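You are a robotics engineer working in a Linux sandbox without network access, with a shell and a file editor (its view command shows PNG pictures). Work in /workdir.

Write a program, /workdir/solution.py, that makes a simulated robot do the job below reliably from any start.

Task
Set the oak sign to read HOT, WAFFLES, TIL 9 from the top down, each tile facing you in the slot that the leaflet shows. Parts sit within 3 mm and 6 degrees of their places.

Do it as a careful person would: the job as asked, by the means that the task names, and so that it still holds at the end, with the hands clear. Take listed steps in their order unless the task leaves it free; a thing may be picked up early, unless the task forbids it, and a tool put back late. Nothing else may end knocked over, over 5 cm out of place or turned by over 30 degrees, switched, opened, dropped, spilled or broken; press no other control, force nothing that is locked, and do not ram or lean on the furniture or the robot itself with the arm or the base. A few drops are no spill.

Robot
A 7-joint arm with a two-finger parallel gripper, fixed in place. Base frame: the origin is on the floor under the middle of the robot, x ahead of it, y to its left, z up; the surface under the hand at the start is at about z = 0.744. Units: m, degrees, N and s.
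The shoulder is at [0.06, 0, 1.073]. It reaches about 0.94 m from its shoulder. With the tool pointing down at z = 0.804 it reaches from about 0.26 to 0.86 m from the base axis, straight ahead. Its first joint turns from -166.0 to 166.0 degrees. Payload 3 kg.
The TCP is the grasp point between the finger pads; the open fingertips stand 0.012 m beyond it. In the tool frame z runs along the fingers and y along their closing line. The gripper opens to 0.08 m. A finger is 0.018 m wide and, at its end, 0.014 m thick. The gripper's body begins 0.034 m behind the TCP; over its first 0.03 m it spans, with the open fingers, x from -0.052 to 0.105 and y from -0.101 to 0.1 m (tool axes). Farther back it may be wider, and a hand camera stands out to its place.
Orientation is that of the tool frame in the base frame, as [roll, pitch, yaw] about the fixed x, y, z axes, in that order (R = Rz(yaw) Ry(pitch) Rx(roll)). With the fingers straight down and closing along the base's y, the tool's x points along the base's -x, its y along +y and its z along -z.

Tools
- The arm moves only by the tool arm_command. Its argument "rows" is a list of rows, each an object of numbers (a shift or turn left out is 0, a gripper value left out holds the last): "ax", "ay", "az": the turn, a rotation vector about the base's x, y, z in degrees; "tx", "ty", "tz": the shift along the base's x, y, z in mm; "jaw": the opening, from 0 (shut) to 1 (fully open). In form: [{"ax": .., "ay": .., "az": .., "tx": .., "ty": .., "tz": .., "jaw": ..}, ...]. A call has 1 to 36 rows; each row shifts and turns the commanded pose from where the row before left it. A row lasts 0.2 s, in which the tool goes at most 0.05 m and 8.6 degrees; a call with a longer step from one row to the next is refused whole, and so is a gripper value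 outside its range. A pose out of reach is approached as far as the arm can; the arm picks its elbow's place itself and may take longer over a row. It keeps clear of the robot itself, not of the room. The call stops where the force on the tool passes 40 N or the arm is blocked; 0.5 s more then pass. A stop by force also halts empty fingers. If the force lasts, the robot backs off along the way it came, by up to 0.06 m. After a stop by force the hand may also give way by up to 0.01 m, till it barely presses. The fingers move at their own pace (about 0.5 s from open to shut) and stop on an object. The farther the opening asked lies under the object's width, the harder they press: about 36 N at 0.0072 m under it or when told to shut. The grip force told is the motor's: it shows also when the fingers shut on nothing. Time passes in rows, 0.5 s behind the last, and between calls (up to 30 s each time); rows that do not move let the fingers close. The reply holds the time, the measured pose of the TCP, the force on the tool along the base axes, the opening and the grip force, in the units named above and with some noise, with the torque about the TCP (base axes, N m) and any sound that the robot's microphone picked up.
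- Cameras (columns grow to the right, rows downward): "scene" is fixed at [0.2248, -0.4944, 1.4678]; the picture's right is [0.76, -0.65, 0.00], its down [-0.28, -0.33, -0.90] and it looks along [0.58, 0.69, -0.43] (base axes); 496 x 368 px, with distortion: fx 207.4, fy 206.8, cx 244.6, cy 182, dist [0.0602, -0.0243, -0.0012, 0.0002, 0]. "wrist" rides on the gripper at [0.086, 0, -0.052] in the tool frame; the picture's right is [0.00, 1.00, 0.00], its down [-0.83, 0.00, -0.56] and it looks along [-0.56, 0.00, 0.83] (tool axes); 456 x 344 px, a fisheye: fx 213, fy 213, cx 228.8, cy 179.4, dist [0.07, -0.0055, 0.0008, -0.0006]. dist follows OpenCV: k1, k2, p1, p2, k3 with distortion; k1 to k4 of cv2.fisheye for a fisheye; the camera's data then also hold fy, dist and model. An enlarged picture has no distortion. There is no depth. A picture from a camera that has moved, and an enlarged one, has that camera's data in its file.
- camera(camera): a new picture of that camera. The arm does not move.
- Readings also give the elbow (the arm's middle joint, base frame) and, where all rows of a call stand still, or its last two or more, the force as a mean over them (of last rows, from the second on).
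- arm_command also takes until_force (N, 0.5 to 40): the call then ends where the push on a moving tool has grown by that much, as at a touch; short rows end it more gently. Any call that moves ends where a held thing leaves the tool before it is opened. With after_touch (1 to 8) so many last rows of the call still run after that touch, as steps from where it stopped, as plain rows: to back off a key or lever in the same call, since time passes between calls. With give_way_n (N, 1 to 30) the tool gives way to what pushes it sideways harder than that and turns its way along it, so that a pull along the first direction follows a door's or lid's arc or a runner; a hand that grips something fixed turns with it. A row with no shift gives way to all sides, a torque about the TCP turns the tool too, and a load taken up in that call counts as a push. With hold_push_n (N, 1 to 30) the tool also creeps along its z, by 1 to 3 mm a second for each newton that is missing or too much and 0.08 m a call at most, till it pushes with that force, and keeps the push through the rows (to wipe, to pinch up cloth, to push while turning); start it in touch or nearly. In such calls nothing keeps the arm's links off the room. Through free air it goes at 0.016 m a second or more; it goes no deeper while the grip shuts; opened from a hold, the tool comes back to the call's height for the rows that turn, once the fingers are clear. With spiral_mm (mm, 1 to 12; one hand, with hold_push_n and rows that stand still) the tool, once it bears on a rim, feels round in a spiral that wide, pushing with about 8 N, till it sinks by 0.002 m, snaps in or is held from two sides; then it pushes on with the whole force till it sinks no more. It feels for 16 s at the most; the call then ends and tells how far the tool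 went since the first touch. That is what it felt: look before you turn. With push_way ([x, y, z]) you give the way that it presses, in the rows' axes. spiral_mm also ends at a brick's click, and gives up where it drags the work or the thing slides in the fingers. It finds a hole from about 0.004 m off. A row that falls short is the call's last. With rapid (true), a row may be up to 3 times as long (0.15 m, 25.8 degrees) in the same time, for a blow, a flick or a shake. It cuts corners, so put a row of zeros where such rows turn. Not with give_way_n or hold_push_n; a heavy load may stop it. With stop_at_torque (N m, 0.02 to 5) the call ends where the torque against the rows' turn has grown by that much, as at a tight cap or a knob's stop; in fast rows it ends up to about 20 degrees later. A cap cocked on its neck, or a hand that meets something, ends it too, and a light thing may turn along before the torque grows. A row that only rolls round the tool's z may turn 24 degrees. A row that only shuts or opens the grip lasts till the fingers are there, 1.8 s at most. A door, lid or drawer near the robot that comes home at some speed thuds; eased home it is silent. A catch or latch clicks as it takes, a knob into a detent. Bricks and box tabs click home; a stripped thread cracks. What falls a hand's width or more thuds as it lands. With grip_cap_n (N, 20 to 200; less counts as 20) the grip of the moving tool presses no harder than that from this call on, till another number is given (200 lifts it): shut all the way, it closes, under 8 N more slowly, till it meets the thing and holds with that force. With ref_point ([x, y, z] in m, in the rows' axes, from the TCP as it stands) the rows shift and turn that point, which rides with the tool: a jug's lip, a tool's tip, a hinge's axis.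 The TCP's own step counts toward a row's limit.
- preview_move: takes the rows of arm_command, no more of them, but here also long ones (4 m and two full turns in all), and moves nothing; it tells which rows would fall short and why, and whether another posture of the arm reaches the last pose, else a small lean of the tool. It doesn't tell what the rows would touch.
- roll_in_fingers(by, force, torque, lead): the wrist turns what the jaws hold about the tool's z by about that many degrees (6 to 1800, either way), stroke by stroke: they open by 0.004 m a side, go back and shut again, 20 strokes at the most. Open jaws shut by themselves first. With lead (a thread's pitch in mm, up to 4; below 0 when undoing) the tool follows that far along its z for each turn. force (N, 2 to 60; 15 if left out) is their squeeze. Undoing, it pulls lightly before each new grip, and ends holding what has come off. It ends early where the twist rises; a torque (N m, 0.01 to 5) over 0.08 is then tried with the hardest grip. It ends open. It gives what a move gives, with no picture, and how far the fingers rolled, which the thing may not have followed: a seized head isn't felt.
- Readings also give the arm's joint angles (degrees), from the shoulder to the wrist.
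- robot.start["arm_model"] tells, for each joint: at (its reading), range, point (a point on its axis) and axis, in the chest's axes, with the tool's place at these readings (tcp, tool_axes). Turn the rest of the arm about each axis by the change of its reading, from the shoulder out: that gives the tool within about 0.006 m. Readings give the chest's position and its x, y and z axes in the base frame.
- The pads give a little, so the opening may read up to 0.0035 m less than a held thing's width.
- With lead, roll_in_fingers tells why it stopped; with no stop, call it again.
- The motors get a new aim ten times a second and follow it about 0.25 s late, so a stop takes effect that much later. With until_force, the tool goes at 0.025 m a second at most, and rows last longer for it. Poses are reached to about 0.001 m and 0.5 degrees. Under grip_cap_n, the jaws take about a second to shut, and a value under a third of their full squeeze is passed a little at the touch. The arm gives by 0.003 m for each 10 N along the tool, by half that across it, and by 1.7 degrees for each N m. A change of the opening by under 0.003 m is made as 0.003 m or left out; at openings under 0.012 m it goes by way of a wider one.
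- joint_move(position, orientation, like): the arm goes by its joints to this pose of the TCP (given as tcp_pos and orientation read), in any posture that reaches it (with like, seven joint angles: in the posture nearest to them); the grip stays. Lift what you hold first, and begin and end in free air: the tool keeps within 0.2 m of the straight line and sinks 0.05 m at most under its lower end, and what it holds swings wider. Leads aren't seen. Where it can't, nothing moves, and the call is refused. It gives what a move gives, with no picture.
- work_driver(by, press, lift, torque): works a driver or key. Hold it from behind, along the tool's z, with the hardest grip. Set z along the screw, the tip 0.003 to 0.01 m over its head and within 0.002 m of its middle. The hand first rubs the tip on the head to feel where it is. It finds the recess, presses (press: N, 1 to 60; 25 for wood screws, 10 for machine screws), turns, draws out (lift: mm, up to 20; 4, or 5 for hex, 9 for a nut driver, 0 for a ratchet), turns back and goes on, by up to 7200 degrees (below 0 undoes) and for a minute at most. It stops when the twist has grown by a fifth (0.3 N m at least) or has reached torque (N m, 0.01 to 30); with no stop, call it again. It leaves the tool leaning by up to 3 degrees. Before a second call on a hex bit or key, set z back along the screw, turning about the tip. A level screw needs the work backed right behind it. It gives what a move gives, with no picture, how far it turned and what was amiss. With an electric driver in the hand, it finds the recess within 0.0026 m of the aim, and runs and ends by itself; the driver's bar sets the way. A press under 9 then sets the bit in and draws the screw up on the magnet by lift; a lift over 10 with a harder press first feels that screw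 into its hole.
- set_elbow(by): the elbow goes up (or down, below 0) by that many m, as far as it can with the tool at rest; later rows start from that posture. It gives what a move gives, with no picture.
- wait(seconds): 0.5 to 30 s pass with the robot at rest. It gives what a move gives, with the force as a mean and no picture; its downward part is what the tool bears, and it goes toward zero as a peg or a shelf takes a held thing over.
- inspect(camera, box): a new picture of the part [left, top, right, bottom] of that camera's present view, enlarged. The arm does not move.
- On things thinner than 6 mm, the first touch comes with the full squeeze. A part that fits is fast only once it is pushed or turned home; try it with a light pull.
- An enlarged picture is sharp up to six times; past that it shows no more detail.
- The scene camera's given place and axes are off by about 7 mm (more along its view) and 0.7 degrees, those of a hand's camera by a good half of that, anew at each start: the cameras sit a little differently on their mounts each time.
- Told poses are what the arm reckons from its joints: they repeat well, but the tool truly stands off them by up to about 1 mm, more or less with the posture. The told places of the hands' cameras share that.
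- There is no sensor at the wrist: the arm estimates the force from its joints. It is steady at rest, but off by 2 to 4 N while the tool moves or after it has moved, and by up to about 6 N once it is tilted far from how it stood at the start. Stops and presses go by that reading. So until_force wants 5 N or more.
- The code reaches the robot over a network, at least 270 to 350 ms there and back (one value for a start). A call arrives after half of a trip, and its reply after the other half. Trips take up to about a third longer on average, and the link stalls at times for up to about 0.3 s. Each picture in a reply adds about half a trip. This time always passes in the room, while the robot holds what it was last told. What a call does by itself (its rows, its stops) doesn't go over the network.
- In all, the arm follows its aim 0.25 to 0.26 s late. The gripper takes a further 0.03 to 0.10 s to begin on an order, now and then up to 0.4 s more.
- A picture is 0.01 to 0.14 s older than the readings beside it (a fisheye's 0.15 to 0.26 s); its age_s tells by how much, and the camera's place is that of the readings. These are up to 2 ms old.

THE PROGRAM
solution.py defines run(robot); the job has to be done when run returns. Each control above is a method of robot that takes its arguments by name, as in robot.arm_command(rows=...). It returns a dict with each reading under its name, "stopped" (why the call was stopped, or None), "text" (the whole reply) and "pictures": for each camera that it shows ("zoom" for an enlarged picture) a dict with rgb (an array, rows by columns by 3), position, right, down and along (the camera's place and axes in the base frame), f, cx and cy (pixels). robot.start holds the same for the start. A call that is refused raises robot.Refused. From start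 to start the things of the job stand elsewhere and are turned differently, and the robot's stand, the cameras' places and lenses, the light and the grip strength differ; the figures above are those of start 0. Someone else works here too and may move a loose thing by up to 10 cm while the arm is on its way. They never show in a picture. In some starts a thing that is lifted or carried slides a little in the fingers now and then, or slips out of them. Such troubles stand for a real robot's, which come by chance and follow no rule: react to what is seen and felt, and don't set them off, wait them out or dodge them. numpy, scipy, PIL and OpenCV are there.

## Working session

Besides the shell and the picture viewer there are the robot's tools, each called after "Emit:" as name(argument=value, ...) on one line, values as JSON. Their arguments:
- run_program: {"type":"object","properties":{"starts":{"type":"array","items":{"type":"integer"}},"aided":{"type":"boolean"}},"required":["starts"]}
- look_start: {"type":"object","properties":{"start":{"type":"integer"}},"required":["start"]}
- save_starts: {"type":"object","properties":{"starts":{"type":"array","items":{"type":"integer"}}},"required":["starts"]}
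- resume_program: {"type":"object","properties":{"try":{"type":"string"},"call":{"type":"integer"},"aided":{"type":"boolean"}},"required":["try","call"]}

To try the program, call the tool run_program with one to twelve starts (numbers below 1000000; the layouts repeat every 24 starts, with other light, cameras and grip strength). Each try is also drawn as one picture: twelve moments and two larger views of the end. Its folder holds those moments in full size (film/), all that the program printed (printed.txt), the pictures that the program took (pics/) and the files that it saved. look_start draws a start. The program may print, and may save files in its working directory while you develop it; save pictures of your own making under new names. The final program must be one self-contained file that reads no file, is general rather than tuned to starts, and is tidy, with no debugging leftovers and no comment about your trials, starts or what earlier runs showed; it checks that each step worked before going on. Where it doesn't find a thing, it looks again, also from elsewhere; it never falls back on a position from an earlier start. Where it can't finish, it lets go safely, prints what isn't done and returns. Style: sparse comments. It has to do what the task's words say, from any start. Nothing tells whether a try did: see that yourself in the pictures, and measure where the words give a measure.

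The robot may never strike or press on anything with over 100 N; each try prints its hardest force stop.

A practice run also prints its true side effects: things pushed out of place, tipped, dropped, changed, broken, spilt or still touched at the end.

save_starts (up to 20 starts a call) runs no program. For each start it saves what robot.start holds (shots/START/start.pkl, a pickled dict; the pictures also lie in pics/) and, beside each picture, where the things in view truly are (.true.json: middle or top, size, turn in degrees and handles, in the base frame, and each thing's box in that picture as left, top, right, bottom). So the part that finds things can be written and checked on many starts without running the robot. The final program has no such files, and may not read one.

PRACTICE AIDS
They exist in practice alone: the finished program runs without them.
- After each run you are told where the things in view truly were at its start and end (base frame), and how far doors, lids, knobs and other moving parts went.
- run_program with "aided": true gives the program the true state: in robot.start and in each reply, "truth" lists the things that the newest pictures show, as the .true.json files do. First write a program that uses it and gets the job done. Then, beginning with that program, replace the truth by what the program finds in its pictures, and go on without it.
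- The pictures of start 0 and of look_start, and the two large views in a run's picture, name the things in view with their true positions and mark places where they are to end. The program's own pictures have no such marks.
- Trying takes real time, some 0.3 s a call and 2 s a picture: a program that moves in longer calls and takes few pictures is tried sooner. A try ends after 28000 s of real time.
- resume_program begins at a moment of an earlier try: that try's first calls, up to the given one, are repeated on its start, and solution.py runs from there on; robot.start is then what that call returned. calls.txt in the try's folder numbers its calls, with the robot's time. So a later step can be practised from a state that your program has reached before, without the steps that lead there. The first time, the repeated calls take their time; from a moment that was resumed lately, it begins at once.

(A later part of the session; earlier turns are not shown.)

```bash
cd /workdir && cat src/c_arm.py src/d_scene.py
```

```text
# ---------------------------------------------------------------- the arm

ROW_KEYS = ("tx", "ty", "tz", "ax", "ay", "az")
ZOOM = 130  # half the side of an enlarged picture, in pixels


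def eased(path):
    """Poses along a fine path, a row apart, that start and stop gently."""
    steps = [difference(a, b) for a, b in zip(path, path[1:])]
    lengths = np.cumsum([0] + [max(norm(move) / 0.042, norm(rotation) / 7.7, 1e-9) for move, rotation in steps])
    rows = np.arange(int(lengths[-1]) + 3)
    paces = np.cumsum(np.minimum(np.minimum(rows, rows[::-1]) + 1, 3))
    places = np.interp(paces[:-1] / paces[-1] * lengths[-1], lengths, range(len(path)))
    return [path[0], *(blend(path[int(k)], path[int(k) + 1], k % 1) for k in places), path[-1]]


class Arm:
    def __init__(self, robot):
        self.robot = robot
        self.note(robot.start)
        self.aim = self.pose
        self.lens = View(robot.start["pictures"]["wrist"], self.pose)
        self.told_mount = self.mount = inv(self.pose) @ self.lens.camera
        self.held = None  # pose of the held tile in the tool's frame

    def note(self, reply):
        self.reading, self.opening = reply, reply["width"]
        self.pose = shift(*reply["tcp_pos"]) @ turn("xyz", reply["orientation"])
        self.force = np.array(reply["ft_force"])

    def load(self):
        return Boxes() if self.held is None else TILE.at(self.held)

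    def follow(self, path, step=0.045, rest=0, opening=None, **options):
        """Goes straight from pose to pose; False if it was stopped."""
        rows = []
        for goal in path:
            move, rotation = difference(self.aim, goal)
            count = int(np.ceil(max(norm(move) / step, norm(rotation) / 8, 0.1)))
            rows += [dict(zip(ROW_KEYS, (np.r_[1000 * move, rotation] / count).tolist())) for _ in range(count)]
            self.aim = goal
        rows += [{"tz": 0} for _ in range(rest)]
        if opening is not None:
            rows[0]["jaw"] = opening / FULL_OPENING
        for first in range(0, len(rows), 36):
            self.note(self.robot.arm_command(rows=rows[first:first + 36], **options))
            if self.reading["stopped"]:
                break
        arrived = not self.reading["stopped"]
        self.aim = blend(self.aim, self.pose, 0.3 if arrived and apart(self.aim, self.pose) < 0.003 else 1)
        if self.held is not None and self.opening < 0.003:
            self.held = None
            raise Trouble("a tile slipped out of the fingers")
        return arrived

    def move(self, path, **options):
        if not self.follow(path, **options):
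            raise Trouble(f"the arm was {self.reading['stopped'].split(';')[0]}")

    def rise(self, height):
        """Goes up, at first slowly and straight."""
        low = [shift(z=z) @ self.aim for z in (0.005, 0.011, 0.018) if z < height]
        self.move([*low, *within_reach(shift(z=height) @ self.aim)])

    def grip(self, opening):
        self.follow([], rest=1, opening=opening)

    def route(self, goal, obstacles, lowest, opening):
        """The lowest clear way up, round and down to the goal."""
        shape = hand(self.opening) + fingers(opening or self.opening) + self.load()
        a, b = polar(self.aim), polar(goal)
        for height, inmost in product(np.arange(lowest, lowest + 0.35, 0.015), (1.0, 0.6)):
            ends = np.array([a, b])
            ends[:, 2] = np.maximum(ends[:, 2], height)
            fine = np.linspace(*ends, 81)
            fine[:, 1] -= np.maximum(fine[:, 1] - inmost, 0) * np.sin(np.linspace(0, np.pi, 81))
            path = within_reach(from_polar(fine))
            if all(clearance(path[::skip], shape, obstacles).min() >= 0.015 for skip in (10, 1)):
                return [*eased(path), goal]
        raise Trouble("there is no clear way for the arm")

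    def travel(self, goal, obstacles, lowest, opening=None):
        path = self.route(goal, obstacles, lowest, opening)
        if opening is not None and opening > self.opening + 0.01:
            self.move(path[:1])
        self.move(path, rest=1, opening=opening)

    def raise_elbow(self, in_free_air):
        """Brings the elbow back over the arm if it has drifted to one side."""
        joints = np.array(self.reading["joint angles"])
        if abs(joints[2]) < 35 and norm(self.reading["elbow"] - Posture(self.pose[None]).elbow[0]) < 0.05:
            return
        like = [float(azimuth(self.pose[:3, 3])), *(joints * [0, 1, 0, 1, 0, 1, 1])[1:].tolist()]
        by_joints = partial(self.robot.joint_move, position=self.reading["tcp_pos"],
                            orientation=self.reading["orientation"], like=like)
        for way in [by_joints] * in_free_air + [partial(self.robot.set_elbow, by=0.1)]:
            with suppress(self.robot.Refused):
                self.note(way())
                break
        self.aim = self.pose

    def look(self, at=None, zoom=ZOOM):
        """A picture from the hand: the whole of it, or enlarged round a point."""
        if at is None:
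            view = View(self.robot.camera(camera="wrist")["pictures"]["wrist"])
        else:
            middle = self.lens.pixels(apply(inv(self.pose @ self.mount), at))
            x, y = np.clip(middle, zoom, np.array(self.lens.light.shape[::-1]) - zoom).astype(int).tolist()
            view = View(self.robot.inspect(camera="wrist", box=[x - zoom, y - zoom, x + zoom, y + zoom])["pictures"]["zoom"])
        view.tool, view.opening, view.held = view.camera @ inv(self.told_mount), self.opening, self.load().grown(0.001)
        view.camera = view.tool @ self.mount
        return view


# ---------------------------------------------------------------- finding things

OVERVIEW = 1.13  # a height of the tool that clears everything on the table
ROUGH_TABLE = 0.744
PICK_OPENING = 0.022


class Scene:
    """Where things are, and the looking that it takes to know."""

    def __init__(self, arm):
        self.arm, self.stand, self.racks, self.leaflet = arm, new_stand(), [], None
        self.table = ROUGH_TABLE
        self.on_table = [arm.pose[:3, 3]]  # more points that the table is known to reach under

    @property
    def holders(self):
        return [holder for holder in [self.stand, *self.racks] if holder.pose is not None]

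    def table_box(self):
        return Boxes.spanning((-2, 2, -2, 2, 0, self.table))

    def leaflet_boxes(self):
        return Boxes() if self.leaflet is None else LEAFLET.at(self.leaflet).grown(0.008)

    def around(self, holder=None):
        """Everything on the table but this holder, with a margin."""
        return sum((other.boxes().at(other.pose).grown(0.004) for other in self.holders if other is not holder),
                   self.leaflet_boxes())

    def obstacles(self, holder=None, without=None):
        boxes = self.around(holder) + self.table_box()
        return boxes if holder is None else boxes + holder.boxes(without).at(holder.pose)

    def ground(self):
        """What a tile may lie on."""
        return sum((holder.body.at(holder.pose) for holder in self.holders), self.table_box())

    def dark(self):
        """What a tile cannot be made out against."""
        return sum((holder.tile_boxes().at(holder.pose) for holder in self.holders), self.leaflet_boxes())

    def inside_table(self, points):
        """How far points lie inside the part of the table that the things on it span."""
        feet = sum((holder.body.at(holder.home) for holder in self.holders), LEAFLET.at(self.leaflet))
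        sides = ConvexHull(np.r_[feet.corners(), self.on_table][:, :2]).equations
        return -(points[..., :2] @ sides[:, :2].T + sides[:, 2]).max(-1)

    def go(self, goal, opening=None):
        """Travels to the goal: well above the work when empty, and low with a tile."""
        arm, empty = self.arm, self.arm.held is None
        lowest = min(goal[2, 3], arm.aim[2, 3])
        if empty and apart(goal, arm.aim) > 0.2:
            lowest = max(lowest, self.table + 0.175)
        arm.travel(goal, self.obstacles(), lowest, opening)
        arm.raise_elbow(empty and bool(clearance(goal, hand(arm.opening), self.obstacles())[0] > 0.025))

    def go_over(self, point, height, spin):
        """Takes the hand over a point, as little above the given height as it can."""
        for extra in np.arange(0, 0.3, 0.03):
            goal = within_reach(from_polar([azimuth(point), max(radius(point), 0.36), height + extra, spin, 0, 0]))[0]
            if clearance(goal, hand(self.arm.opening) + self.arm.load(), self.obstacles())[0] > 0.02:
                break
        self.go(goal)

    def best_fit(self, holder, views, middle, span, height_doubt=0.0005):
        """The pose of a holder near the middle that fits one of the hand's views best, and how sure it is."""
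        others = self.around(holder)

        def best_of(guesses):
            fits = [fit_holder(holder, guess, [view], others, height_doubt) for guess, view in product(guesses, views)
                    if view.tool is not None and view.shows(apply(guess, holder.mouths)).mean() > 0.6]
            return max(((fit.share * fit.count / (fit.count + 50), pose) for pose, fit in fits),
                       key=lambda found: found[0], default=(-1.0, guesses[0]))

        _, pose = best_of(likely_places(holder, views, middle, span, others) + [holder.pose] * (holder.pose is not None))
        sure, pose = best_of([pose, *holder.look_alikes(pose)])
        return pose, sure

    def survey(self):
        arm, stand = self.arm, self.stand
        views = [View(arm.robot.start["pictures"]["scene"])]
        middle = np.array([0.4, 0.1, self.table])
        heading = azimuth(likely_places(stand, [views[0], arm.lens], middle, 0.8)[0][:3, 3])
        for offset in (0, 30, -30, 60, -60, 95, -95):
            for turned, reach, spin in ((-22, 0.55, -180), (22, 0.55, -180), (0, 0.68, -90), (0, 0.68, -10)):
                goal = from_polar([np.clip(heading + offset + turned, -120, 120), reach, OVERVIEW, spin, 0, 0])[0]
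                arm.travel(goal, self.obstacles(), OVERVIEW, FULL_OPENING)
                views.append(arm.look())
            if stand.pose is None:
                pose, sure = self.best_fit(stand, views[-4:], middle, 0.8, height_doubt=0.01)
                if sure < 0.75:
                    continue
                stand.pose, self.table = pose, pose[2, 3]
            if not self.find_leaflet(views[-4:]) or not (stand.home is not None or self.calibrate()):
                continue
            for view in views[1:]:
                view.camera = view.tool @ arm.mount
            self.find_leaflet(views[1:])
            while len(self.racks) < 2 and self.find_rack(views):
                pass
            if len(self.racks) == 2:
                return
        raise Trouble("the stand, the leaflet and both racks were not all found")

    def find_leaflet(self, views):
        middle, span = (self.stand.pose, 0.75) if self.leaflet is None else (self.leaflet, 0.15)
        pose, match = fit_leaflet(views, np.r_[middle[:2, 3], self.table], span)
        if match > 0.7:
            self.leaflet = pose
        return self.leaflet is not None

    def calibrate(self):
        arm, stand = self.arm, self.stand
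        views = []
        for spin in (-10, -95, -180):
            self.go_over(stand.pose[:3, 3], self.table + 0.21, spin)
            views.append(arm.look(apply(arm.pose, [0, 0, 0.06]), zoom=138))
        mount, pose, fit = fit_mount(arm.mount, stand, views)
        if fit.share < 0.8:
            stand.pose = None
            return False
        arm.mount, stand.pose, stand.home, self.table = mount, pose, pose, pose[2, 3]
        return True

    def find_rack(self, views):
        rack = new_rack()
        pose, sure = self.best_fit(rack, views, self.stand.pose[:3, 3], 0.65)
        if sure > 0.55:
            rack.pose = rack.home = pose
            self.racks.append(rack)
        return rack in self.racks

    def check(self, holder, at):
        """Looks at a point of the holder and brings its pose up to date; gives the view if it stood as known."""
        view = self.arm.look(apply(holder.pose, at))
        guess = shift(z=self.table - holder.pose[2, 3]) @ holder.pose
        pose, fit = fit_holder(holder, guess, [view], self.around(holder), 0.0001)
        if fit.share > 0.55 and fit.count > 30 and apart(pose, guess) < 0.006:
            holder.pose = pose
            self.read(holder, view)
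            return view
        self.find_again(holder)
        if apart(guess, holder.pose) > 0.03:  # someone else has put it there
            holder.home = holder.pose @ inv(guess) @ holder.home
        return None

    def find_again(self, holder):
        middle = holder.pose[:3, 3]
        views = []
        for spin in (polar(self.arm.aim)[3], -90, -180, 0, -270):
            self.go_over(middle, self.table + (0.33 if views else 0.25), spin)
            views.append(self.arm.look())
            pose, sure = self.best_fit(holder, views, middle, 0.2)
            if sure > (0.65 if len(views) == 1 else 0.55):
                holder.pose = pose
                return
        raise Trouble(f"the {holder.name} was not found again")

    def read(self, holder, view):
        for (slot, tile), facing in product(holder.tiles.items(), FACINGS):
            tile.note(facing, read_face(view, holder.pose @ holder.seat(slot, facing), self.obstacles(holder, slot)))

    def viewpoint(self, holder, faces, used):
        """A tool pose, unlike those used, that shows as many of the faces (slot, facing) as well as can be."""
        arm = self.arm
        poses = np.array([holder.pose @ holder.seat(*face) for face in faces])
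        middle = poses[:, :3, 3].mean(0)
        steps = np.arange(-0.15, 0.16, 0.05)
        grid = np.array(list(product(azimuth(middle) + np.degrees(steps / radius(middle)), radius(middle) + steps,
                                     middle[2] + np.array([0.1, 0.15, 0.21]), range(-270, 1, 45), [0], (0, -25))))
        tools = within_reach(from_polar(grid))
        cameras = tools @ arm.mount
        rays = (poses @ [0, -0.004, 0.036, 1])[:, :3] - cameras[:, None, :3, 3]
        slant = dot(unit(rays), poses[:, :3, 1])
        quality = np.minimum(slant, 0.55) * np.minimum(0.22 / norm(rays, axis=-1), 1)
        quality *= (slant > 0.28) & arm.lens.frames(arm.lens.pixels(rays @ cameras[:, :3, :3]), 45)
        effort = (abs(grid - polar(arm.aim)) * [0.001, 0.1, 0.1, 0.0004, 0, 0]).sum(1) - 0.003 * grid[:, 5]
        best, most = None, -np.inf
        obstacles, solid = self.obstacles(), self.obstacles(holder)
        corners = np.array([apply(pose, FACE_CORNERS) for pose in poses])
        for k in np.argsort(effort - quality.sum(1)):
            if quality[k].sum() - effort[k] <= most:
                break
            if quality[k].any() and all(apart(tools[k], pose) > 0.04 for pose in used):
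                hidden = (solid + (PALM + fingers(PICK_OPENING).grown(0.003)).at(tools[k])).hide(cameras[k, :3, 3], corners)
                gain = quality[k] @ ~hidden.any(1)
                if gain > max(0, most + effort[k]) and clearance(tools[k], hand(PICK_OPENING), obstacles)[0] > 0.015:
                    best, most = tools[k], gain - effort[k]
        return best

    def read_tiles(self, holder, facings=None):
        """Reads the unread tiles that can be seen. Unless told, takes them to face the same way as the others."""
        used = []
        for _ in range(6):
            sides = facings or {tile.facing for tile in holder.tiles.values() if tile.letter != "?"} or FACINGS
            holder.tiles = {slot: tile for slot, tile in holder.tiles.items()
                            if tile.letter != "?" or not all(map(tile.is_blank, sides))}
            faces = [(slot, side) for (slot, tile), side in product(holder.tiles.items(), sides)
                     if tile.letter == "?" and not tile.is_blank(side)]
            goal = self.viewpoint(holder, faces, used) if faces else None
            if goal is None:
                break
            self.go(goal, PICK_OPENING)
            if self.check(holder, holder.mouths[[slot for slot, _ in faces]].mean(0) + [0, 0, 0.02]):
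                used.append(goal)

    def stands_in(self, holder, slot, views):
        """Whether the views show a tile that stands all the way down in this slot."""
        seat = holder.pose @ holder.seat(slot)
        dark = sum((other.tile_boxes(slot if other is holder else None).at(other.pose) for other in self.holders), Boxes())
        pose, fit = fit_tile(seat, views, [0.0005, 0.0003, 0.003, 0.7, 3, 1], self.ground().grown(0.001) + dark,
                             dark, shift(z=0.006), (12, 7, 4, 2))
        return fit.share > 0.55 and is_seated(pose, seat)

    def unseated(self, holder, faces):
        """Looks at tiles from the front, each given as (slot, facing); gives those that do not stand in their slots."""
        doubts, used = dict.fromkeys(faces, 0), []
        for _ in range(len(faces) + 2):
            faces = [face for face, count in doubts.items() if count < 2]
            goal = self.viewpoint(holder, faces, used) if faces else None
            if goal is None:
                break
            self.go(goal, PICK_OPENING)
            view = self.check(holder, holder.mouths[[slot for slot, _ in faces]].mean(0) + [0, 0, 0.02])
            if view is None:
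                continue
            used.append(goal)
            for slot, facing in faces:
                if shows_face(view, holder.pose @ holder.seat(slot, facing), self.obstacles(holder, slot)):
                    doubts[slot, facing] += 1
                    if self.stands_in(holder, slot, [view]):
                        del doubts[slot, facing]
        return [slot for (slot, _), count in doubts.items() if count]

    def views_of(self, spot, count, avoid=()):
        """Looks at a spot from places as far apart as can be."""
        arm = self.arm
        steps = np.arange(-0.12, 0.13, 0.06)
        grid = np.array(list(product(azimuth(spot) + np.degrees(steps / radius(spot)), radius(spot) + steps,
                                     spot[2] + np.array([0.1, 0.15, 0.2, 0.28]), range(-270, 1, 45), [0], [0])))
        tools = within_reach(from_polar(grid))
        cameras = tools @ arm.mount
        rays = spot - cameras[:, :3, 3]
        framed = norm(arm.lens.pixels((rays[:, None] @ cameras[:, :3, :3])[:, 0]) - arm.lens.pixels(np.array([0, -0.15, 1])), axis=1) < 75
        usable = np.flatnonzero(framed)[clearance(tools[framed], hand(FULL_OPENING), self.obstacles()) > 0.015]
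        patch, solid = square(0.02, 0.02).reshape(-1, 3) + spot, self.ground() + self.dark()
        patch[:, 2] = np.maximum(spot[2], self.ground().top(patch) + 0.007)
        worth = np.array([1 - solid.hide(cameras[k, :3, 3], patch).mean() - 2 * norm(rays[k]) for k in usable])
        views, ways = [], [unit(spot - view.eye) for view in avoid]
        for _ in range(count * (len(usable) > 0)):
            fresh = np.min([np.full(len(usable), 0.7)] + [norm(unit(rays[usable]) - way, axis=1) for way in ways], axis=0)
            k = usable[np.argmax(worth + fresh - 0.0005 * abs(grid[usable, 3] - polar(arm.aim)[3]))]
            self.go(tools[k], FULL_OPENING)
            views.append(arm.look(spot))
            ways.append(unit(rays[k]))
        return views

    def spots_near(self, near):
        """Looks round, ever more widely, and gives the spots where a loose tile may lie."""
        views, last = [], polar(self.arm.aim)[3]
        for aside, inward, span in ((0, 0, 0.25), (14, 0.1, 0.45), (-14, 0.1, 0.45), (0, 0.25, 0.45)):
            over = from_polar([azimuth(near) + aside, radius(near) - inward, 0, 0, 0, 0])[0, :3, 3]
            for last in sorted((-220, -120, -20), key=lambda spin: abs(spin - last)):
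                self.go_over(over, self.table + 0.3, last)
                views.append(self.arm.look())
            for holder in self.holders:
                pose, fit = fit_holder(holder, holder.pose, views[-3:], self.around(holder), 0.0001)
                if fit.share > 0.6 and fit.count > 200 and apart(pose, holder.pose) > 0.002:
                    holder.pose = pose
            yield from dark_spots(views, near, span, self.ground(), self.dark())

    def empty_slots(self, near):
        return [(holder, slot) for holder in self.holders for slot, mouth in enumerate(apply(holder.pose, holder.mouths))
                if slot not in holder.tiles and norm((mouth - near)[:2]) < 0.04]

    def find_loose_tile(self, last_seen):
        """The pose of a tile that is in none of the known places, or None."""
        first = [] if last_seen is None else [last_seen]
        tried, likeliest, most = [], None, 0.55
        for spot in chain(first, self.spots_near([*first, self.arm.pose[:3, 3]][0])):
            earlier = [view for other, views in tried if norm(spot - other) < 0.03 for view in views]
            views = self.views_of(spot, 3, earlier) if len(earlier) <= 3 and radius(spot) < 1.0 else []
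            if not views:
                continue
            tried.append((spot, views))
            for holder, slot in self.empty_slots(spot):
                if self.stands_in(holder, slot, views):
                    return holder.pose @ holder.seat(slot)
            pose, share = find_tile(views + earlier, spot, self.ground(), self.dark())
            if share > 0.7:
                return pose
            if share > most:
                likeliest, most = pose, share
        return likeliest
```

```bash
cd /workdir && cat src/e_plan.py
```

```text
# ---------------------------------------------------------------- planning

CLEAR, TIGHT = 0.0025, 0.0008  # room to leave round the hand, and round the fingers at a loose tile
PLAY = 0.008  # by which the fingers open round a thing
REGRIP_COST, OUT_OF_REACH_COST = 7.0, 25.0


def ranked(choices):
    costs, poses = zip(*sorted(choices, key=lambda choice: choice[0]))
    return np.array(costs), np.array(poses)


# Tool poses in a tile's frame: the side of the camera, the tilt, the shift along the tile, and the depth of the grip.
TILTS = (0, 8, -8, 16, -16, 23, -23, 30, -30)
GRASP_COSTS, GRASPS = ranked(
    ((tilt / 14) ** 2 + abs(along) / 8 + ((20 - deep) / 7) ** 2,
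     shift(along / 1000, 0, TILE_HEIGHT - deep / 1000) @ turn("y", tilt) @ shift(z=FINGERTIP) @ turn("z", side) @ DOWN)
    for side, tilt, along, deep in product((0, 180), TILTS, (0, 6, -6), (20, 16, 13, 11)))

# Poses in which a tile is let go, in its seat's frame. Leaning forward and only part of the way in, it keeps
# the hand off the rows above. The last is kept for a tile that sits badly in the fingers.
ENTRY_COSTS, ENTRIES = ranked(
    ((lean / 6) ** 2 + ((11 - deep) / 5) ** 2, shift(z=TAB - deep / 2000) @ turn("x", lean) @ shift(z=-deep / 2000))
    for lean, deep in ((0, 11), (3, 11), (3, 8), (6, 7), (6, 5), (8, 5), (9, 3.5)))

# Grips across the stand's top tier, in the stand's frame.
STAND_GRIPS = np.array([shift(x, 0.05, 0.088) @ turn("y", tilt) @ shift(z=FINGERTIP) @ turn("z", side) @ DOWN
                        for x, tilt, side in product((0, 0.066, -0.066, 0.125, -0.125), (0, 15, -15), (0, 180))])
TIER = 0.05

# Slanting grips across a lying tile's width, in its frame, with which it can be stood up.
STANDING_GRASPS = np.array([shift(0, -0.013, 0.04) @ turn("x", 90 - tilt) @ turn("z", -90) @ DOWN for tilt in (39, 47)])
DRAG_OPENING = 0.012


def loose_grasps(pose):
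    """Costs, tool poses and openings for taking a tile however it lies: across its width, faces or length."""
    holds = ([(0, 0, z) for z in (0.046, 0.035, 0.022)],
             [(x, 0, z) for x in (-0.009, 0, 0.009) for z in (0.049, 0.034, 0.02)] + [(0, 0, 0.008)],
             [(x, 0, TILE_HEIGHT / 2) for x in (0, 0.007, -0.007)])
    for axis, points in enumerate(holds):
        for levelled in ((1, 0.5, 0) if abs(pose[2, axis]) > 0.05 else (1,)):
            for askew, side in product((0, 18, -18), (1, -1)):
                closing = side * apply(turn("z", askew), unit(pose[:3, axis] * [1, 1, levelled]))
                misfit = np.degrees(np.arccos(min(abs(closing @ pose[:3, axis]), 1)))
                if misfit > 30 or abs(closing[2]) > 0.6:
                    continue
                upright = np.eye(4)
                ahead = unit(np.cross(closing, [0, 0, -1]))
                upright[:3, :3] = np.c_[ahead, closing, np.cross(ahead, closing)]
                extent = width(inv(upright) @ pose)
                for play in (0.012, 0.005):
                    choices = []
                    for tilt, point, deep in product((0, 15, -15, 27, -27, 39, -39, 47, -47), points, (0.002, 0.007)):
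                        lowest = FINGERTIP * np.cos(np.radians(tilt)) + 0.009 * np.sin(np.radians(abs(tilt)))
                        tool = shift(*apply(pose, point)) @ shift(z=lowest - deep) @ upright @ turn("y", tilt)
                        off_middle = 40 * norm(np.subtract(point, TILE_MIDDLE[:3, 3]))
                        choices.append(((min(abs(tilt), 40) / 35) ** 2 + (misfit / 10) ** 2 + off_middle + 0.012 / play - 100 * deep, tool))
                    yield *ranked(choices), min(extent + play, FULL_OPENING), misfit < 3 and axis < 2


def tries(tool, failed):
    return sum(apart(tool, other, 0.03) < 0.015 for other in failed)


def by_faces(held):
    return width(held) < 0.02


def release_opening(held):
    return width(held) + (PLAY if by_faces(held) else PLAY / 2)


def effort(tools, opening, obstacles, clear=CLEAR):
    """The cost of taking tool poses and coming down to them; infinite where it cannot be done."""
    flat = tools.reshape(-1, 4, 4)
    shape = (PALM + CAMERA).grown(CLEAR - clear) + fingers(opening)
    ok = clearance(flat, shape, obstacles) >= clear
    ok[ok] = clearance(shift(z=0.02) @ flat[ok], shape, obstacles) >= clear
    costs = np.full(len(flat), np.inf)
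    posture = Posture(flat[ok])
    costs[ok] = 50 * np.maximum(posture.stretch - 0.685, 0) + 0.1 * np.maximum(abs(posture.roll) - 150, 0)
    return costs.reshape(tools.shape[:-2])


def varied(costs, tools):
    """The cheapest choice for each way that the tool can point."""
    chosen = {}
    for k in np.argsort(costs)[:np.isfinite(costs).sum()]:
        chosen.setdefault(tuple(np.round(tools[k, 0, [0, 2]], 2)), k)
    return costs[list(chosen.values())], tools[list(chosen.values())]


@cache
def sign_entries(target):
    """Costs and tool poses in the stand's frame, by entry and grasp, that keep clear of the finished sign."""
    stand = new_stand()
    stand.tiles = WANTED
    tools = stand.seat(target) @ ENTRIES[:-1, None] @ GRASPS
    room = hand(TILE_THICK + PLAY).gap(tools.reshape(-1, 4, 4), stand.boxes(target)).reshape(tools.shape[:2])
    return np.where(room >= CLEAR + 0.0005, ENTRY_COSTS[:-1, None], np.inf), tools


class Planner:
    """Chooses grips, slots and places; it moves nothing."""

    def __init__(self, scene):
        self.scene, self.stand = scene, scene.stand

    def pick_costs(self, holder, slot, facing):
        tools = holder.pose @ holder.seat(slot, facing) @ GRASPS
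        return GRASP_COSTS + effort(tools, PICK_OPENING, self.scene.obstacles(holder, slot))

    def setting_costs(self, target):
        """By grasp, the cost of setting a tile into a slot of the sign."""
        if target is None:
            return np.zeros(len(GRASPS))
        costs, tools = sign_entries(target)
        costs, ok = costs.copy(), np.isfinite(costs)
        costs[ok] += effort(self.stand.pose @ tools[ok], TILE_THICK + PLAY, self.scene.obstacles(self.stand, target))
        return costs.min(0)

    def entry(self, holder, slot, facing, held):
        """The pose in its holder's frame in which to let the held tile go, or None."""
        poses = holder.seat(slot, facing) @ ENTRIES
        for obstacles in (self.scene.obstacles(holder, slot).grown(slack) for slack in (0, -0.0015)):
            costs = ENTRY_COSTS + effort(holder.pose @ poses @ inv(held), release_opening(held), obstacles)
            if np.isfinite(costs.min()):
                return poses[costs.argmin()]
        return None

    def parking_places(self, target):
        """Free slots from which a tile could be taken to the target, each with the cost of that."""
        onward = self.setting_costs(target)
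        places = [(holder, slot, facing) for holder in self.scene.holders for slot in range(7 if holder is self.stand else 9)
                  for facing in FACINGS if slot not in holder.tiles and not (holder is self.stand and slot in WANTED)]
        costs = {place: (self.pick_costs(*place) + onward).min() + 2 * (place[0] is self.stand) for place in places}
        return {place: cost for place, cost in costs.items() if np.isfinite(cost)}

    def parking_costs(self, places, grasps):
        """By place and grasp, the cost of standing a tile there."""
        opening, slack = release_opening(inv(grasps[0])), 0.002 if by_faces(inv(grasps[0])) else -0.001
        return np.reshape([cost + effort(holder.pose @ holder.seat(slot, facing) @ ENTRIES[0] @ grasps, opening,
                                         self.scene.obstacles(holder, slot).grown(slack))
                           for (holder, slot, facing), cost in places.items()], (len(places), len(grasps)))

    def parking(self, held, target, near):
        places = self.parking_places(target)
        costs = self.parking_costs(places, inv(held)[None])[:, 0]
        costs += [5 * norm(apply(holder.pose, holder.mouths[slot]) - near) for holder, slot, _ in places]
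        return list(places)[costs.argmin()] if np.isfinite(costs.min(initial=np.inf)) else None

    def loose_grasp(self, pose, failed):
        """The tool pose and opening for a loose tile, if possible such that it can be stood in a slot; or None."""
        obstacles, places = self.scene.ground() + self.scene.dark(), self.parking_places(None)
        best, least = None, np.inf
        for costs, tools, opening, true in loose_grasps(pose):
            costs = costs + effort(tools, opening, obstacles + TILE.at(pose), clear=TIGHT)
            ok = np.flatnonzero(np.isfinite(costs))
            costs[ok] += [4 + 5 * tries(tools[k], failed) for k in ok]
            if true and len(ok) and costs.min() - 4 < least:
                costs[ok] -= 4 * np.isfinite(self.parking_costs(places, inv(pose) @ tools[ok])).any(0)
            if costs.min() < least:
                best, least = (tools[costs.argmin()], opening), costs.min()
        return best

    def drag(self, pose, failed):
        """Tool poses, from and to, that draw a loose tile along under the fingertips to where it can be gripped; or None."""
        ground = self.scene.ground()
        obstacles, middle = ground + self.scene.dark(), (pose @ TILE_MIDDLE)[:3, 3]
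        grid = np.array([(*way, yaw) for way in square(0.1, 0.01).reshape(-1, 3) for yaw in range(-60, 61, 15)])
        grid = grid[abs(ground.top(middle + grid[:, :3]) - ground.top(middle)) < 0.002]
        moves = np.array([[level(*middle + share * way[:3], share * way[3]) for share in (1, 0.75, 0.5, 0.25)]
                          for way in grid]) @ shift(*-middle)
        room = min(TILE.gap(pose[None], obstacles)[0], 0) - 0.002
        free = (TILE.gap((moves @ pose).reshape(-1, 4, 4), obstacles) > room).reshape(-1, 4).all(1)
        grid, moves = grid[free], moves[free]
        flat = level(*middle, bearing(pose[:3, 2]) + 90) @ shift(z=FINGERTIP - 0.001)
        costs = np.minimum(*(effort(moves[:, :1] @ flat @ turn("z", yaw) @ np.array([DOWN, turn("y", 180)]), opening,
                                    obstacles.grown([0.003, 0.003, 0]), TIGHT).min(1) for yaw, opening in ((90, 0.05), (0, 0.07))))
        costs += 30 * norm(grid * [1, 1, 1, 0.0007], axis=1)
        ways = np.array([(azimuth(middle), radius(middle), middle[2] + 0.004 - 0.00015 * lean, spin, 0, lean)
                         for lean in (0, -20, -35, -50) for spin in range(-180 if lean else -270, 1, 180 if lean else 30)])
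        presses = from_polar(ways) @ shift(z=-FINGERTIP)
        press_costs = effort(presses, DRAG_OPENING, obstacles, TIGHT) - ways[:, 5] / 10 + [tries(tool, failed) for tool in presses]
        for k in np.argsort(costs)[:min(np.isfinite(costs).sum(), 200)]:
            total = press_costs + effort(moves[k][:, None] @ presses, DRAG_OPENING, obstacles, TIGHT).max(0)
            if np.isfinite(total.min()):
                return presses[total.argmin()], moves[k, 0] @ presses[total.argmin()]
        return None

    def laying(self, held, near):
        """A tool pose that lays the held tile on the free table, if possible so that it can be stood up; or None."""
        scene = self.scene
        spots = square(0.6, 0.025).reshape(-1, 3) + [*near[:2], scene.table + TILE_THICK / 2]
        room = np.minimum(scene.around().distance(spots).min(1), scene.inside_table(spots) + 0.04)
        usable = (room > 0.045) & (radius(spots) > 0.35) & (radius(spots) < 0.78)
        places = (shifts(spots[usable])[:, None] @ [turn("z", yaw) for yaw in range(0, 360, 20)])
        costs = 2 * norm(spots - near, axis=1)[usable, None] + 60 * np.maximum(0.08 - room[usable, None], 0)
        flat = turn("x", 90) @ inv(TILE_MIDDLE)
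        retakes = STANDING_GRASPS[np.isfinite(self.parking_costs(self.parking_places(None), STANDING_GRASPS)).any(0)]
        again = effort(places[:, :, None] @ flat @ retakes, 0.06, scene.around().grown(0.008) + scene.table_box(), TIGHT)
        again = again.min(2, initial=10)
        costs = (costs + again + (np.roll(again, 1, axis=1) + np.roll(again, -1, axis=1)) / 4).ravel()
        opening = min(width(held) + 0.02, FULL_OPENING)
        lean_costs, lying = ranked(((lean / 20) ** 2, turn(axis, lean) @ flat @ turn("z", side))
                                   for axis, lean, side in product("xy", (0, 20, -20, 40, -40, 65, -65), (0, 180)))
        lying = np.array([shift(z=-0.002 - (TILE + fingers(opening).at(inv(held))).at(pose).corners()[:, 2].min()) @ pose
                          for pose in lying])
        best, least, obstacles = None, np.inf, scene.obstacles()
        for k in np.argsort(costs)[:1500]:
            if costs[k] >= least:
                break
            tools = places.reshape(-1, 4, 4)[k] @ lying @ inv(held)
            total = costs[k] + lean_costs + effort(tools, opening, obstacles, TIGHT)
            if total.min() < least:
                best, least = tools[total.argmin()], total.min()
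        return best

    def handles(self, holder):
        """Costs, tool poses in the holder's frame and the opening for sliding it by its top tier or by a tile."""
        if holder is self.stand:
            ok = hand(TIER + PLAY).gap(STAND_GRIPS, holder.boxes()) >= CLEAR
            return 4 * abs(STAND_GRIPS[ok, 0, 2]), STAND_GRIPS[ok], TIER + PLAY
        choices = [varied(np.where(hand(PICK_OPENING).gap(holder.seat(slot) @ GRASPS, holder.boxes(slot)) >= CLEAR,
                                   GRASP_COSTS / 2, np.inf), holder.seat(slot) @ GRASPS)
                   for slot, tile in holder.tiles.items() if tile.letter != "?"]
        costs, tools = map(np.concatenate, zip(*choices, (GRASP_COSTS[:0], GRASPS[:0])))
        return costs, tools, PICK_OPENING

    def slide(self, holder, uses, homeward=False):
        """The handle, opening and goal of a slide that is worth making; or None.

        Each use holds the costs and tool poses, in the holder's frame, of the ways to do one step; the first is due now.
        """
        scene, heavy = self.scene, holder is self.stand
        homeward = homeward and apart(holder.pose, holder.home) > (0.033 if heavy else 0.02)
        others = scene.around(holder)
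        obstacles = others + scene.table_box()

        def drawbacks(poses, total, slack=0.0, limit=np.inf):
            if homeward:
                total = total + [500 * max(apart(pose, holder.home) - 0.006, 0) for pose in poses]
            for rank, (costs, tools) in enumerate(uses):
                hopeful = total < limit
                costs = costs - costs.min(initial=OUT_OF_REACH_COST)
                costs = costs + effort(poses[hopeful, None] @ tools, PICK_OPENING, obstacles.grown(slack))
                total[hopeful] += np.minimum(costs.min(1, initial=np.inf), OUT_OF_REACH_COST if rank else 200)
            return total

        least = drawbacks(holder.pose[None], np.zeros(1))[0] - (12 if heavy else 4)
        grip_costs, grips, opening = self.handles(holder)
        grip_costs = grip_costs + effort(holder.pose @ grips, opening, obstacles)
        if least <= 0 or not np.isfinite(grip_costs).any():
            return None
        moves = shifts((square(0.084, 0.012) if heavy or homeward else square(0.15, 0.015)).reshape(-1, 3))
        turns = np.array([turn("z", yaw) for yaw in range(-27, 28, 9 if heavy else 27)])
        goals = (moves[:, None] @ (holder.home if homeward else holder.pose) @ turns).reshape(-1, 4, 4)
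        room = min(holder.body.gap(holder.pose[None], others)[0] - 0.001, 0.008)
        goals = goals[(holder.body.gap(goals, others) >= room) & (scene.inside_table(goals[:, :3, 3]) > 0.02)]
        lever = 0.55 * norm(holder.body.halves[-1, :2])  # of the table's drag against a turn
        ways = (goals - holder.pose)[:, :3, 3]
        swings = lever * np.radians(wrap(bearing(goals[:, :3, 0]) - bearing(holder.pose[:3, 0])))
        lengths = np.hypot(norm(ways, axis=1), swings)
        costs = drawbacks(goals, (60 if heavy else 15) * lengths + 2 * (abs(swings) > 0.005), 0.006, least)
        best = None
        for k in np.argsort(costs):
            if costs[k] >= least:
                break
            poses = np.array([blend(holder.pose, goals[k], share) for share in (0.25, 0.5, 0.75, 1)])
            twist = np.cross(grips[:, :3, 3] @ holder.pose[:3, :3].T, ways[k])[:, 2] - lever * swings[k]
            total = (costs[k] + grip_costs + (twist / (0.05 * lengths[k] + 1e-9)) ** 2
                     + effort(poses[:, None] @ grips, opening, obstacles).max(0))
            if total.min() < least and holder.body.gap(poses, others).min() >= room:
                best, least = (grips[total.argmin()], opening, goals[k]), total.min()
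        return best

    def stand_slide(self, targets):
        uses = [varied((costs + GRASP_COSTS).ravel(), tools.reshape(-1, 4, 4)) for costs, tools in map(sign_entries, targets)]
        return self.slide(self.stand, uses, homeward=not targets)

    def rack_slide(self, rack, needs):
        """Needs are (slot, target). Before its last tile in reach is taken, a rack goes back to its place."""
        uses = []
        for slot, target in needs:
            tools = rack.seat(slot, rack.tiles[slot].facing) @ GRASPS
            ok = hand(PICK_OPENING).gap(tools, rack.boxes(slot)) >= CLEAR
            uses.append(varied(np.where(ok, GRASP_COSTS + np.minimum(self.setting_costs(target), REGRIP_COST), np.inf), tools))
        staying = np.array([rack.seat(slot) for slot in rack.tiles if slot not in dict(needs)]).reshape(-1, 1, 4, 4)
        later = effort(rack.home @ staying @ GRASPS[:2], PICK_OPENING, self.scene.around(rack))
        return self.slide(rack, uses, homeward=not needs or len(needs) == 1 and not np.isfinite(later).any())
```

```bash
cd /workdir && cat src/f_job.py; cat dryall.sh; (sh dryall.sh > dall.txt 2>&1 &)
```

```text
# ---------------------------------------------------------------- the job

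NUDGES = ((0, 0), (0, 0), (0.002, 0.0008), (-0.002, -0.0008), (-0.002, 0.0008), (0.002, -0.0008))


class Job:
    def __init__(self, robot):
        self.arm = Arm(robot)
        self.scene = Scene(self.arm)
        self.stand, self.plan = self.scene.stand, Planner(self.scene)
        self.tile = self.target = None  # the tile that is out of its slot, and the slot of the sign that it is for
        self.last_seen = None
        self.failed_grasps = []
        self.given_up = set()
        self.proofread = False

    def missing(self):
        tiles = self.stand.tiles
        return [slot for slot, letter in WANTED.items() if slot not in tiles or (tiles[slot].letter, tiles[slot].facing) != (letter, 1)]

    def moves(self):
        """What is left to do, as (holder, slot, target): row by row, and in a row the farthest tile first."""
        missing = self.missing()
        spare = [(holder, slot) for holder in self.scene.holders for slot in holder.tiles
                 if holder is not self.stand or slot in missing or slot not in WANTED]
        spare.sort(key=lambda place: -radius(apply(place[0].home, place[0].mouths[place[1]])) - (place[0] is self.stand))
        targets = [target for target in missing if target not in self.given_up]
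        moves = []
        for holder, slot in spare:
            target = next((target for target in targets if WANTED[target] == holder.tiles[slot].letter), None)
            if target is not None:
                targets.remove(target)
                moves.append((holder, slot, target))
        unread = [(holder, slot, None) for holder, slot in spare if targets and holder.tiles[slot].letter == "?"]
        return sorted(moves, key=lambda move: move[2] // 7) + unread

    # -- handling

    def approach(self, holder, tool, height, opening=None):
        """Goes over a tool pose, given in the holder's frame; False if the holder is no longer there."""
        self.scene.go(within_reach(shift(z=height) @ holder.pose @ tool)[0], opening)
        return self.scene.check(holder, tool[:3, 3] - [0, 0, 0.04]) is not None

    def take(self, tool, expected, slack=0.003):
        """Comes down to a tool pose and shuts the fingers on something of the expected width."""
        arm, opening = self.arm, self.arm.opening
        arm.move(within_reach(shift(z=0.03) @ tool))
        arm.move([shift(z=0.018) @ tool, tool], step=0.006, until_force=12)
        arm.grip(0)
        if not max(expected - slack, 0.004) < arm.opening < expected + 0.003:
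            arm.grip(opening)
            raise Trouble("the fingers did not find what they were to hold")

    def pick(self, holder, slot, grasp, target):
        arm, seat = self.arm, holder.seat(slot, holder.tiles[slot].facing)
        if self.approach(holder, seat @ grasp, 0.075, PICK_OPENING):
            self.take(holder.pose @ seat @ grasp, TILE_THICK)
            arm.held = inv(grasp)
            arm.held[[0, 2], 3] = (inv(arm.pose) @ holder.pose @ seat)[[0, 2], 3]
            self.tile, self.target = holder.tiles.pop(slot), target
            arm.rise(0.03)

    def check_grip(self, knocked):
        """Sees how the tile sits in the fingers; True if it sits as known."""
        arm = self.arm
        view = arm.look(apply(arm.pose @ arm.held, [0, 0, 0.03]), zoom=75 if arm.opening < 0.02 else 110)
        view.held, guess = Boxes(), view.tool @ arm.held
        if arm.opening < 0.02:
            pose, fit = fit_slip(guess, view, self.scene.dark(), [0.0005, 0.003, 4 if knocked else 1])
        else:
            free = 1 - abs(arm.held[1, :3])
            pose, fit = fit_tile(guess, [view], [*(0.0005 + 0.003 * free), *(7 - 6 * free)], reaches=(20, 10, 5, 3, 2),
                                 dark=self.scene.dark() + fingers(arm.opening).at(view.tool))
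        change = (inv(guess) @ pose)[:3, 3]
        if fit.share < 0.55 or (not knocked and (abs(change) < [0.0013, 0.0004, 0.002]).all()):
            return True
        arm.held = inv(view.tool) @ pose
        return False

    def insert(self, holder, slot, facing):
        """Stands the held tile in a slot; False if it would not go in."""
        arm = self.arm
        for attempt, nudge in enumerate(NUDGES):
            entry = self.plan.entry(holder, slot, facing, arm.held)
            if entry is not None:
                if not self.approach(holder, entry @ inv(arm.held), 0.05):
                    continue
                if not self.check_grip(knocked=attempt > 0):
                    entry = self.plan.entry(holder, slot, facing, arm.held)
            if entry is None:
                raise Trouble("the tile cannot be brought to its slot as it is held")
            tool = holder.pose @ shift(*nudge) @ entry @ inv(arm.held)
            mouth = holder.mouths[slot][2]
            if arm.follow([shift(z=mouth - entry[2, 3] + 0.005) @ tool], step=0.015, until_force=10):
                arm.follow([tool], step=0.003, until_force=8)
            if mouth - (inv(holder.pose) @ arm.pose @ arm.held)[2, 3] > min(mouth - entry[2, 3] - 0.0012, 0.006):
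                self.let_go(release_opening(arm.held))
                if not self.scene.unseated(holder, [(slot, facing)]):
                    self.settle(holder, slot, facing)
                return True
            arm.rise(0.025)
        return False

    def let_go(self, opening):
        arm = self.arm
        self.last_seen, arm.held = (arm.pose @ arm.held @ TILE_MIDDLE)[:3, 3], None
        arm.grip(min(opening, FULL_OPENING))
        arm.rise(0.06)

    def settle(self, holder, slot, facing):
        """Notes that the tile now stands in this slot, and reads it if it has been out of the hand."""
        known, tile = self.target is not None, self.tile
        self.tile = self.target = self.last_seen = None
        self.failed_grasps, self.proofread = [], False
        holder.tiles[slot] = Tile(tile.letter, facing) if known else Tile()
        if not known:
            self.scene.read_tiles(holder, FACINGS)

    def lay_down(self):
        arm = self.arm
        tool = self.plan.laying(arm.held, arm.pose[:3, 3])
        if tool is None:
            raise Trouble("there is no free place to lay the tile")
        self.scene.go(within_reach(shift(z=0.04) @ tool)[0])
        arm.follow([tool], step=0.005, until_force=6)
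        self.target = None
        self.let_go(arm.opening + 0.02)

    def put_away(self):
        """Brings the held tile to the sign, else to a free slot for a new grip, else onto the table."""
        arm, plan = self.arm, self.plan
        place = self.stand, self.target, 1
        if self.target is None or self.target in self.stand.tiles or plan.entry(*place, arm.held) is None:
            sure = abs(arm.opening - width(arm.held)) < 0.003
            place = plan.parking(arm.held, self.target, arm.pose[:3, 3]) if sure else None
        if place is None or not self.insert(*place):
            self.lay_down()

    def retrieve(self):
        """Finds the tile that is neither in the hand nor in a known slot, and picks it up or draws it clear."""
        arm, scene = self.arm, self.scene
        self.target = None
        pose = scene.find_loose_tile(self.last_seen)
        if pose is None:
            return self.abandon("was not found")
        self.last_seen = (pose @ TILE_MIDDLE)[:3, 3]
        for holder, slot in scene.empty_slots(self.last_seen):
            if is_seated(pose, holder.pose @ holder.seat(slot)):
                return self.settle(holder, slot, 1)
        grasp = self.plan.loose_grasp(pose, self.failed_grasps)
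        drag = None if grasp else self.plan.drag(pose, self.failed_grasps)
        if not (grasp or drag) or len(self.failed_grasps) > 9:
            return self.abandon("could not be picked up")
        self.failed_grasps.append((grasp or drag)[0])
        if drag:
            return self.draw_along(*drag)
        tool, opening = grasp
        scene.go(within_reach(shift(z=0.06) @ tool)[0], opening)
        self.take(tool, width(inv(tool) @ pose), slack=0.03)
        arm.held, self.last_seen = squared(inv(arm.pose) @ pose), None
        return arm.rise(0.04)

    def draw_along(self, press, goal):
        arm = self.arm
        self.scene.go(within_reach(shift(z=0.04) @ press)[0], DRAG_OPENING)
        arm.follow([shift(z=0.015) @ press, shift(z=-0.003) @ press], step=0.004, until_force=6)
        arm.follow([shift(z=arm.aim[2, 3] - goal[2, 3]) @ goal], step=0.005, hold_push_n=8)
        self.last_seen = apply(arm.pose @ inv(press), self.last_seen)
        arm.rise(0.06)

    def abandon(self, why):
        print(f"A loose {self.tile.letter} {why}.")
        self.tile, self.last_seen, self.failed_grasps = None, None, []

    def slide(self, holder, grip, opening, goal):
        arm, heavy = self.arm, holder is self.stand
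        if not self.approach(holder, grip, 0.075, opening):
            return
        self.take(holder.pose @ grip, TIER if heavy else TILE_THICK)
        beyond = (0.007 if heavy else 0.002) / apart(holder.pose, goal)  # for the arm's give and the play
        shares = (0.25, 0.5, 0.75, 1 + beyond, 1 + beyond / 3)
        arm.follow([blend(holder.pose, goal, share) @ grip for share in shares], step=0.006)
        moved = arm.pose @ inv(grip)
        holder.pose = level(*moved[:2, 3], self.scene.table, bearing(moved[:3, 0]))
        arm.grip(opening)
        arm.rise(0.06)
        self.proofread = False
        self.scene.find_again(holder)
        self.scene.read_tiles(holder)

    # -- the order of work

    def arrange(self, holder, moves):
        """Slides the holder if these moves need that, or back to its place if there are none; True if it did."""
        if holder is self.stand:
            slide = self.plan.stand_slide([target for _, _, target in moves if target is not None])
        else:
            slide = self.plan.rack_slide(holder, [(slot, target) for source, slot, target in moves if source is holder])
        if slide:
            self.slide(holder, *slide)
        return slide is not None

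    def fetch(self, moves):
        holder, slot, target = moves[0]
        if moves[-1][2] is None and self.arrange(moves[-1][0], moves):
            return
        if target is None:
            self.given_up.update(self.missing())
            return
        if self.arrange(self.stand, moves) or (holder is not self.stand and self.arrange(holder, moves)):
            return
        picking, setting = self.plan.pick_costs(holder, slot, holder.tiles[slot].facing), self.plan.setting_costs(target)
        if target in self.stand.tiles or not np.isfinite(picking + setting).any():
            setting = self.plan.parking_costs(self.plan.parking_places(target), GRASPS).min(0, initial=np.inf)
        if np.isfinite(picking + setting).any():
            self.pick(holder, slot, GRASPS[np.argmin(picking + setting)], target)
        else:
            print(f"The {WANTED[target]} or its slot is out of reach.")
            self.given_up.add(target)

    def read_back(self):
        """Goes over the whole sign; a tile that does not stand right counts as loose."""
        stand = self.stand
        wrong = self.scene.unseated(stand, [(slot, tile.facing) for slot, tile in stand.tiles.items()])
        self.proofread = not wrong
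        if wrong:
            self.tile = stand.tiles.pop(wrong[0])
            self.last_seen = (stand.pose @ stand.seat(wrong[0]) @ TILE_MIDDLE)[:3, 3]

    def step(self):
        """Does what is due next; False when nothing is."""
        if self.tile and self.arm.held is None:
            self.retrieve()
        elif self.tile:
            self.put_away()
        elif self.moves():
            self.fetch(self.moves())
        elif not any(self.arrange(holder, []) for holder in self.scene.holders[::-1]):
            if self.proofread:
                return False
            self.read_back()
        return True

    def work(self):
        self.scene.survey()
        for rack in self.scene.racks:
            self.scene.read_tiles(rack)
        troubles = 0
        for _ in range(150):
            try:
                if not self.step():
                    return
            except Trouble as trouble:
                troubles += 1
                if troubles > 15:
                    raise
                print(f"Trying again: {trouble}.")
        raise Trouble("it takes too many steps")

    def leave(self):
        """Sets down what is still held and takes the hand clear."""
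        arm = self.arm
        if arm.held is not None:
            with suppress(Trouble):
                self.lay_down()
        if arm.held is not None:
            arm.follow([shift(z=self.scene.table - arm.aim[2, 3]) @ arm.aim], step=0.005, until_force=6)
            self.let_go(release_opening(arm.held))
        arm.rise(max(self.scene.table + 0.2 - arm.aim[2, 3], 0.02))


def run(robot):
    job = Job(robot)
    for stage in (job.work, job.leave):
        try:
            stage()
        except (Trouble, robot.Refused) as trouble:
            print(f"Stopped: {trouble}.")
    for slot in job.missing():
        print(f"Not done: {WANTED[slot]} in row {slot // 7 + 1}, slot {slot % 7 + 1}.")
OMP_NUM_THREADS=1 timeout 550 python dry.py 0 1 25 2 3 4 5 101 30 79 31 8 9 33 > d1.txt 2>&1 &
OMP_NUM_THREADS=1 timeout 550 python dry.py 57 10 11 12 13 38 39 16 41 18 19 20 21 46 23 > d2.txt 2>&1; wait; cat d1.txt d2.txt
```

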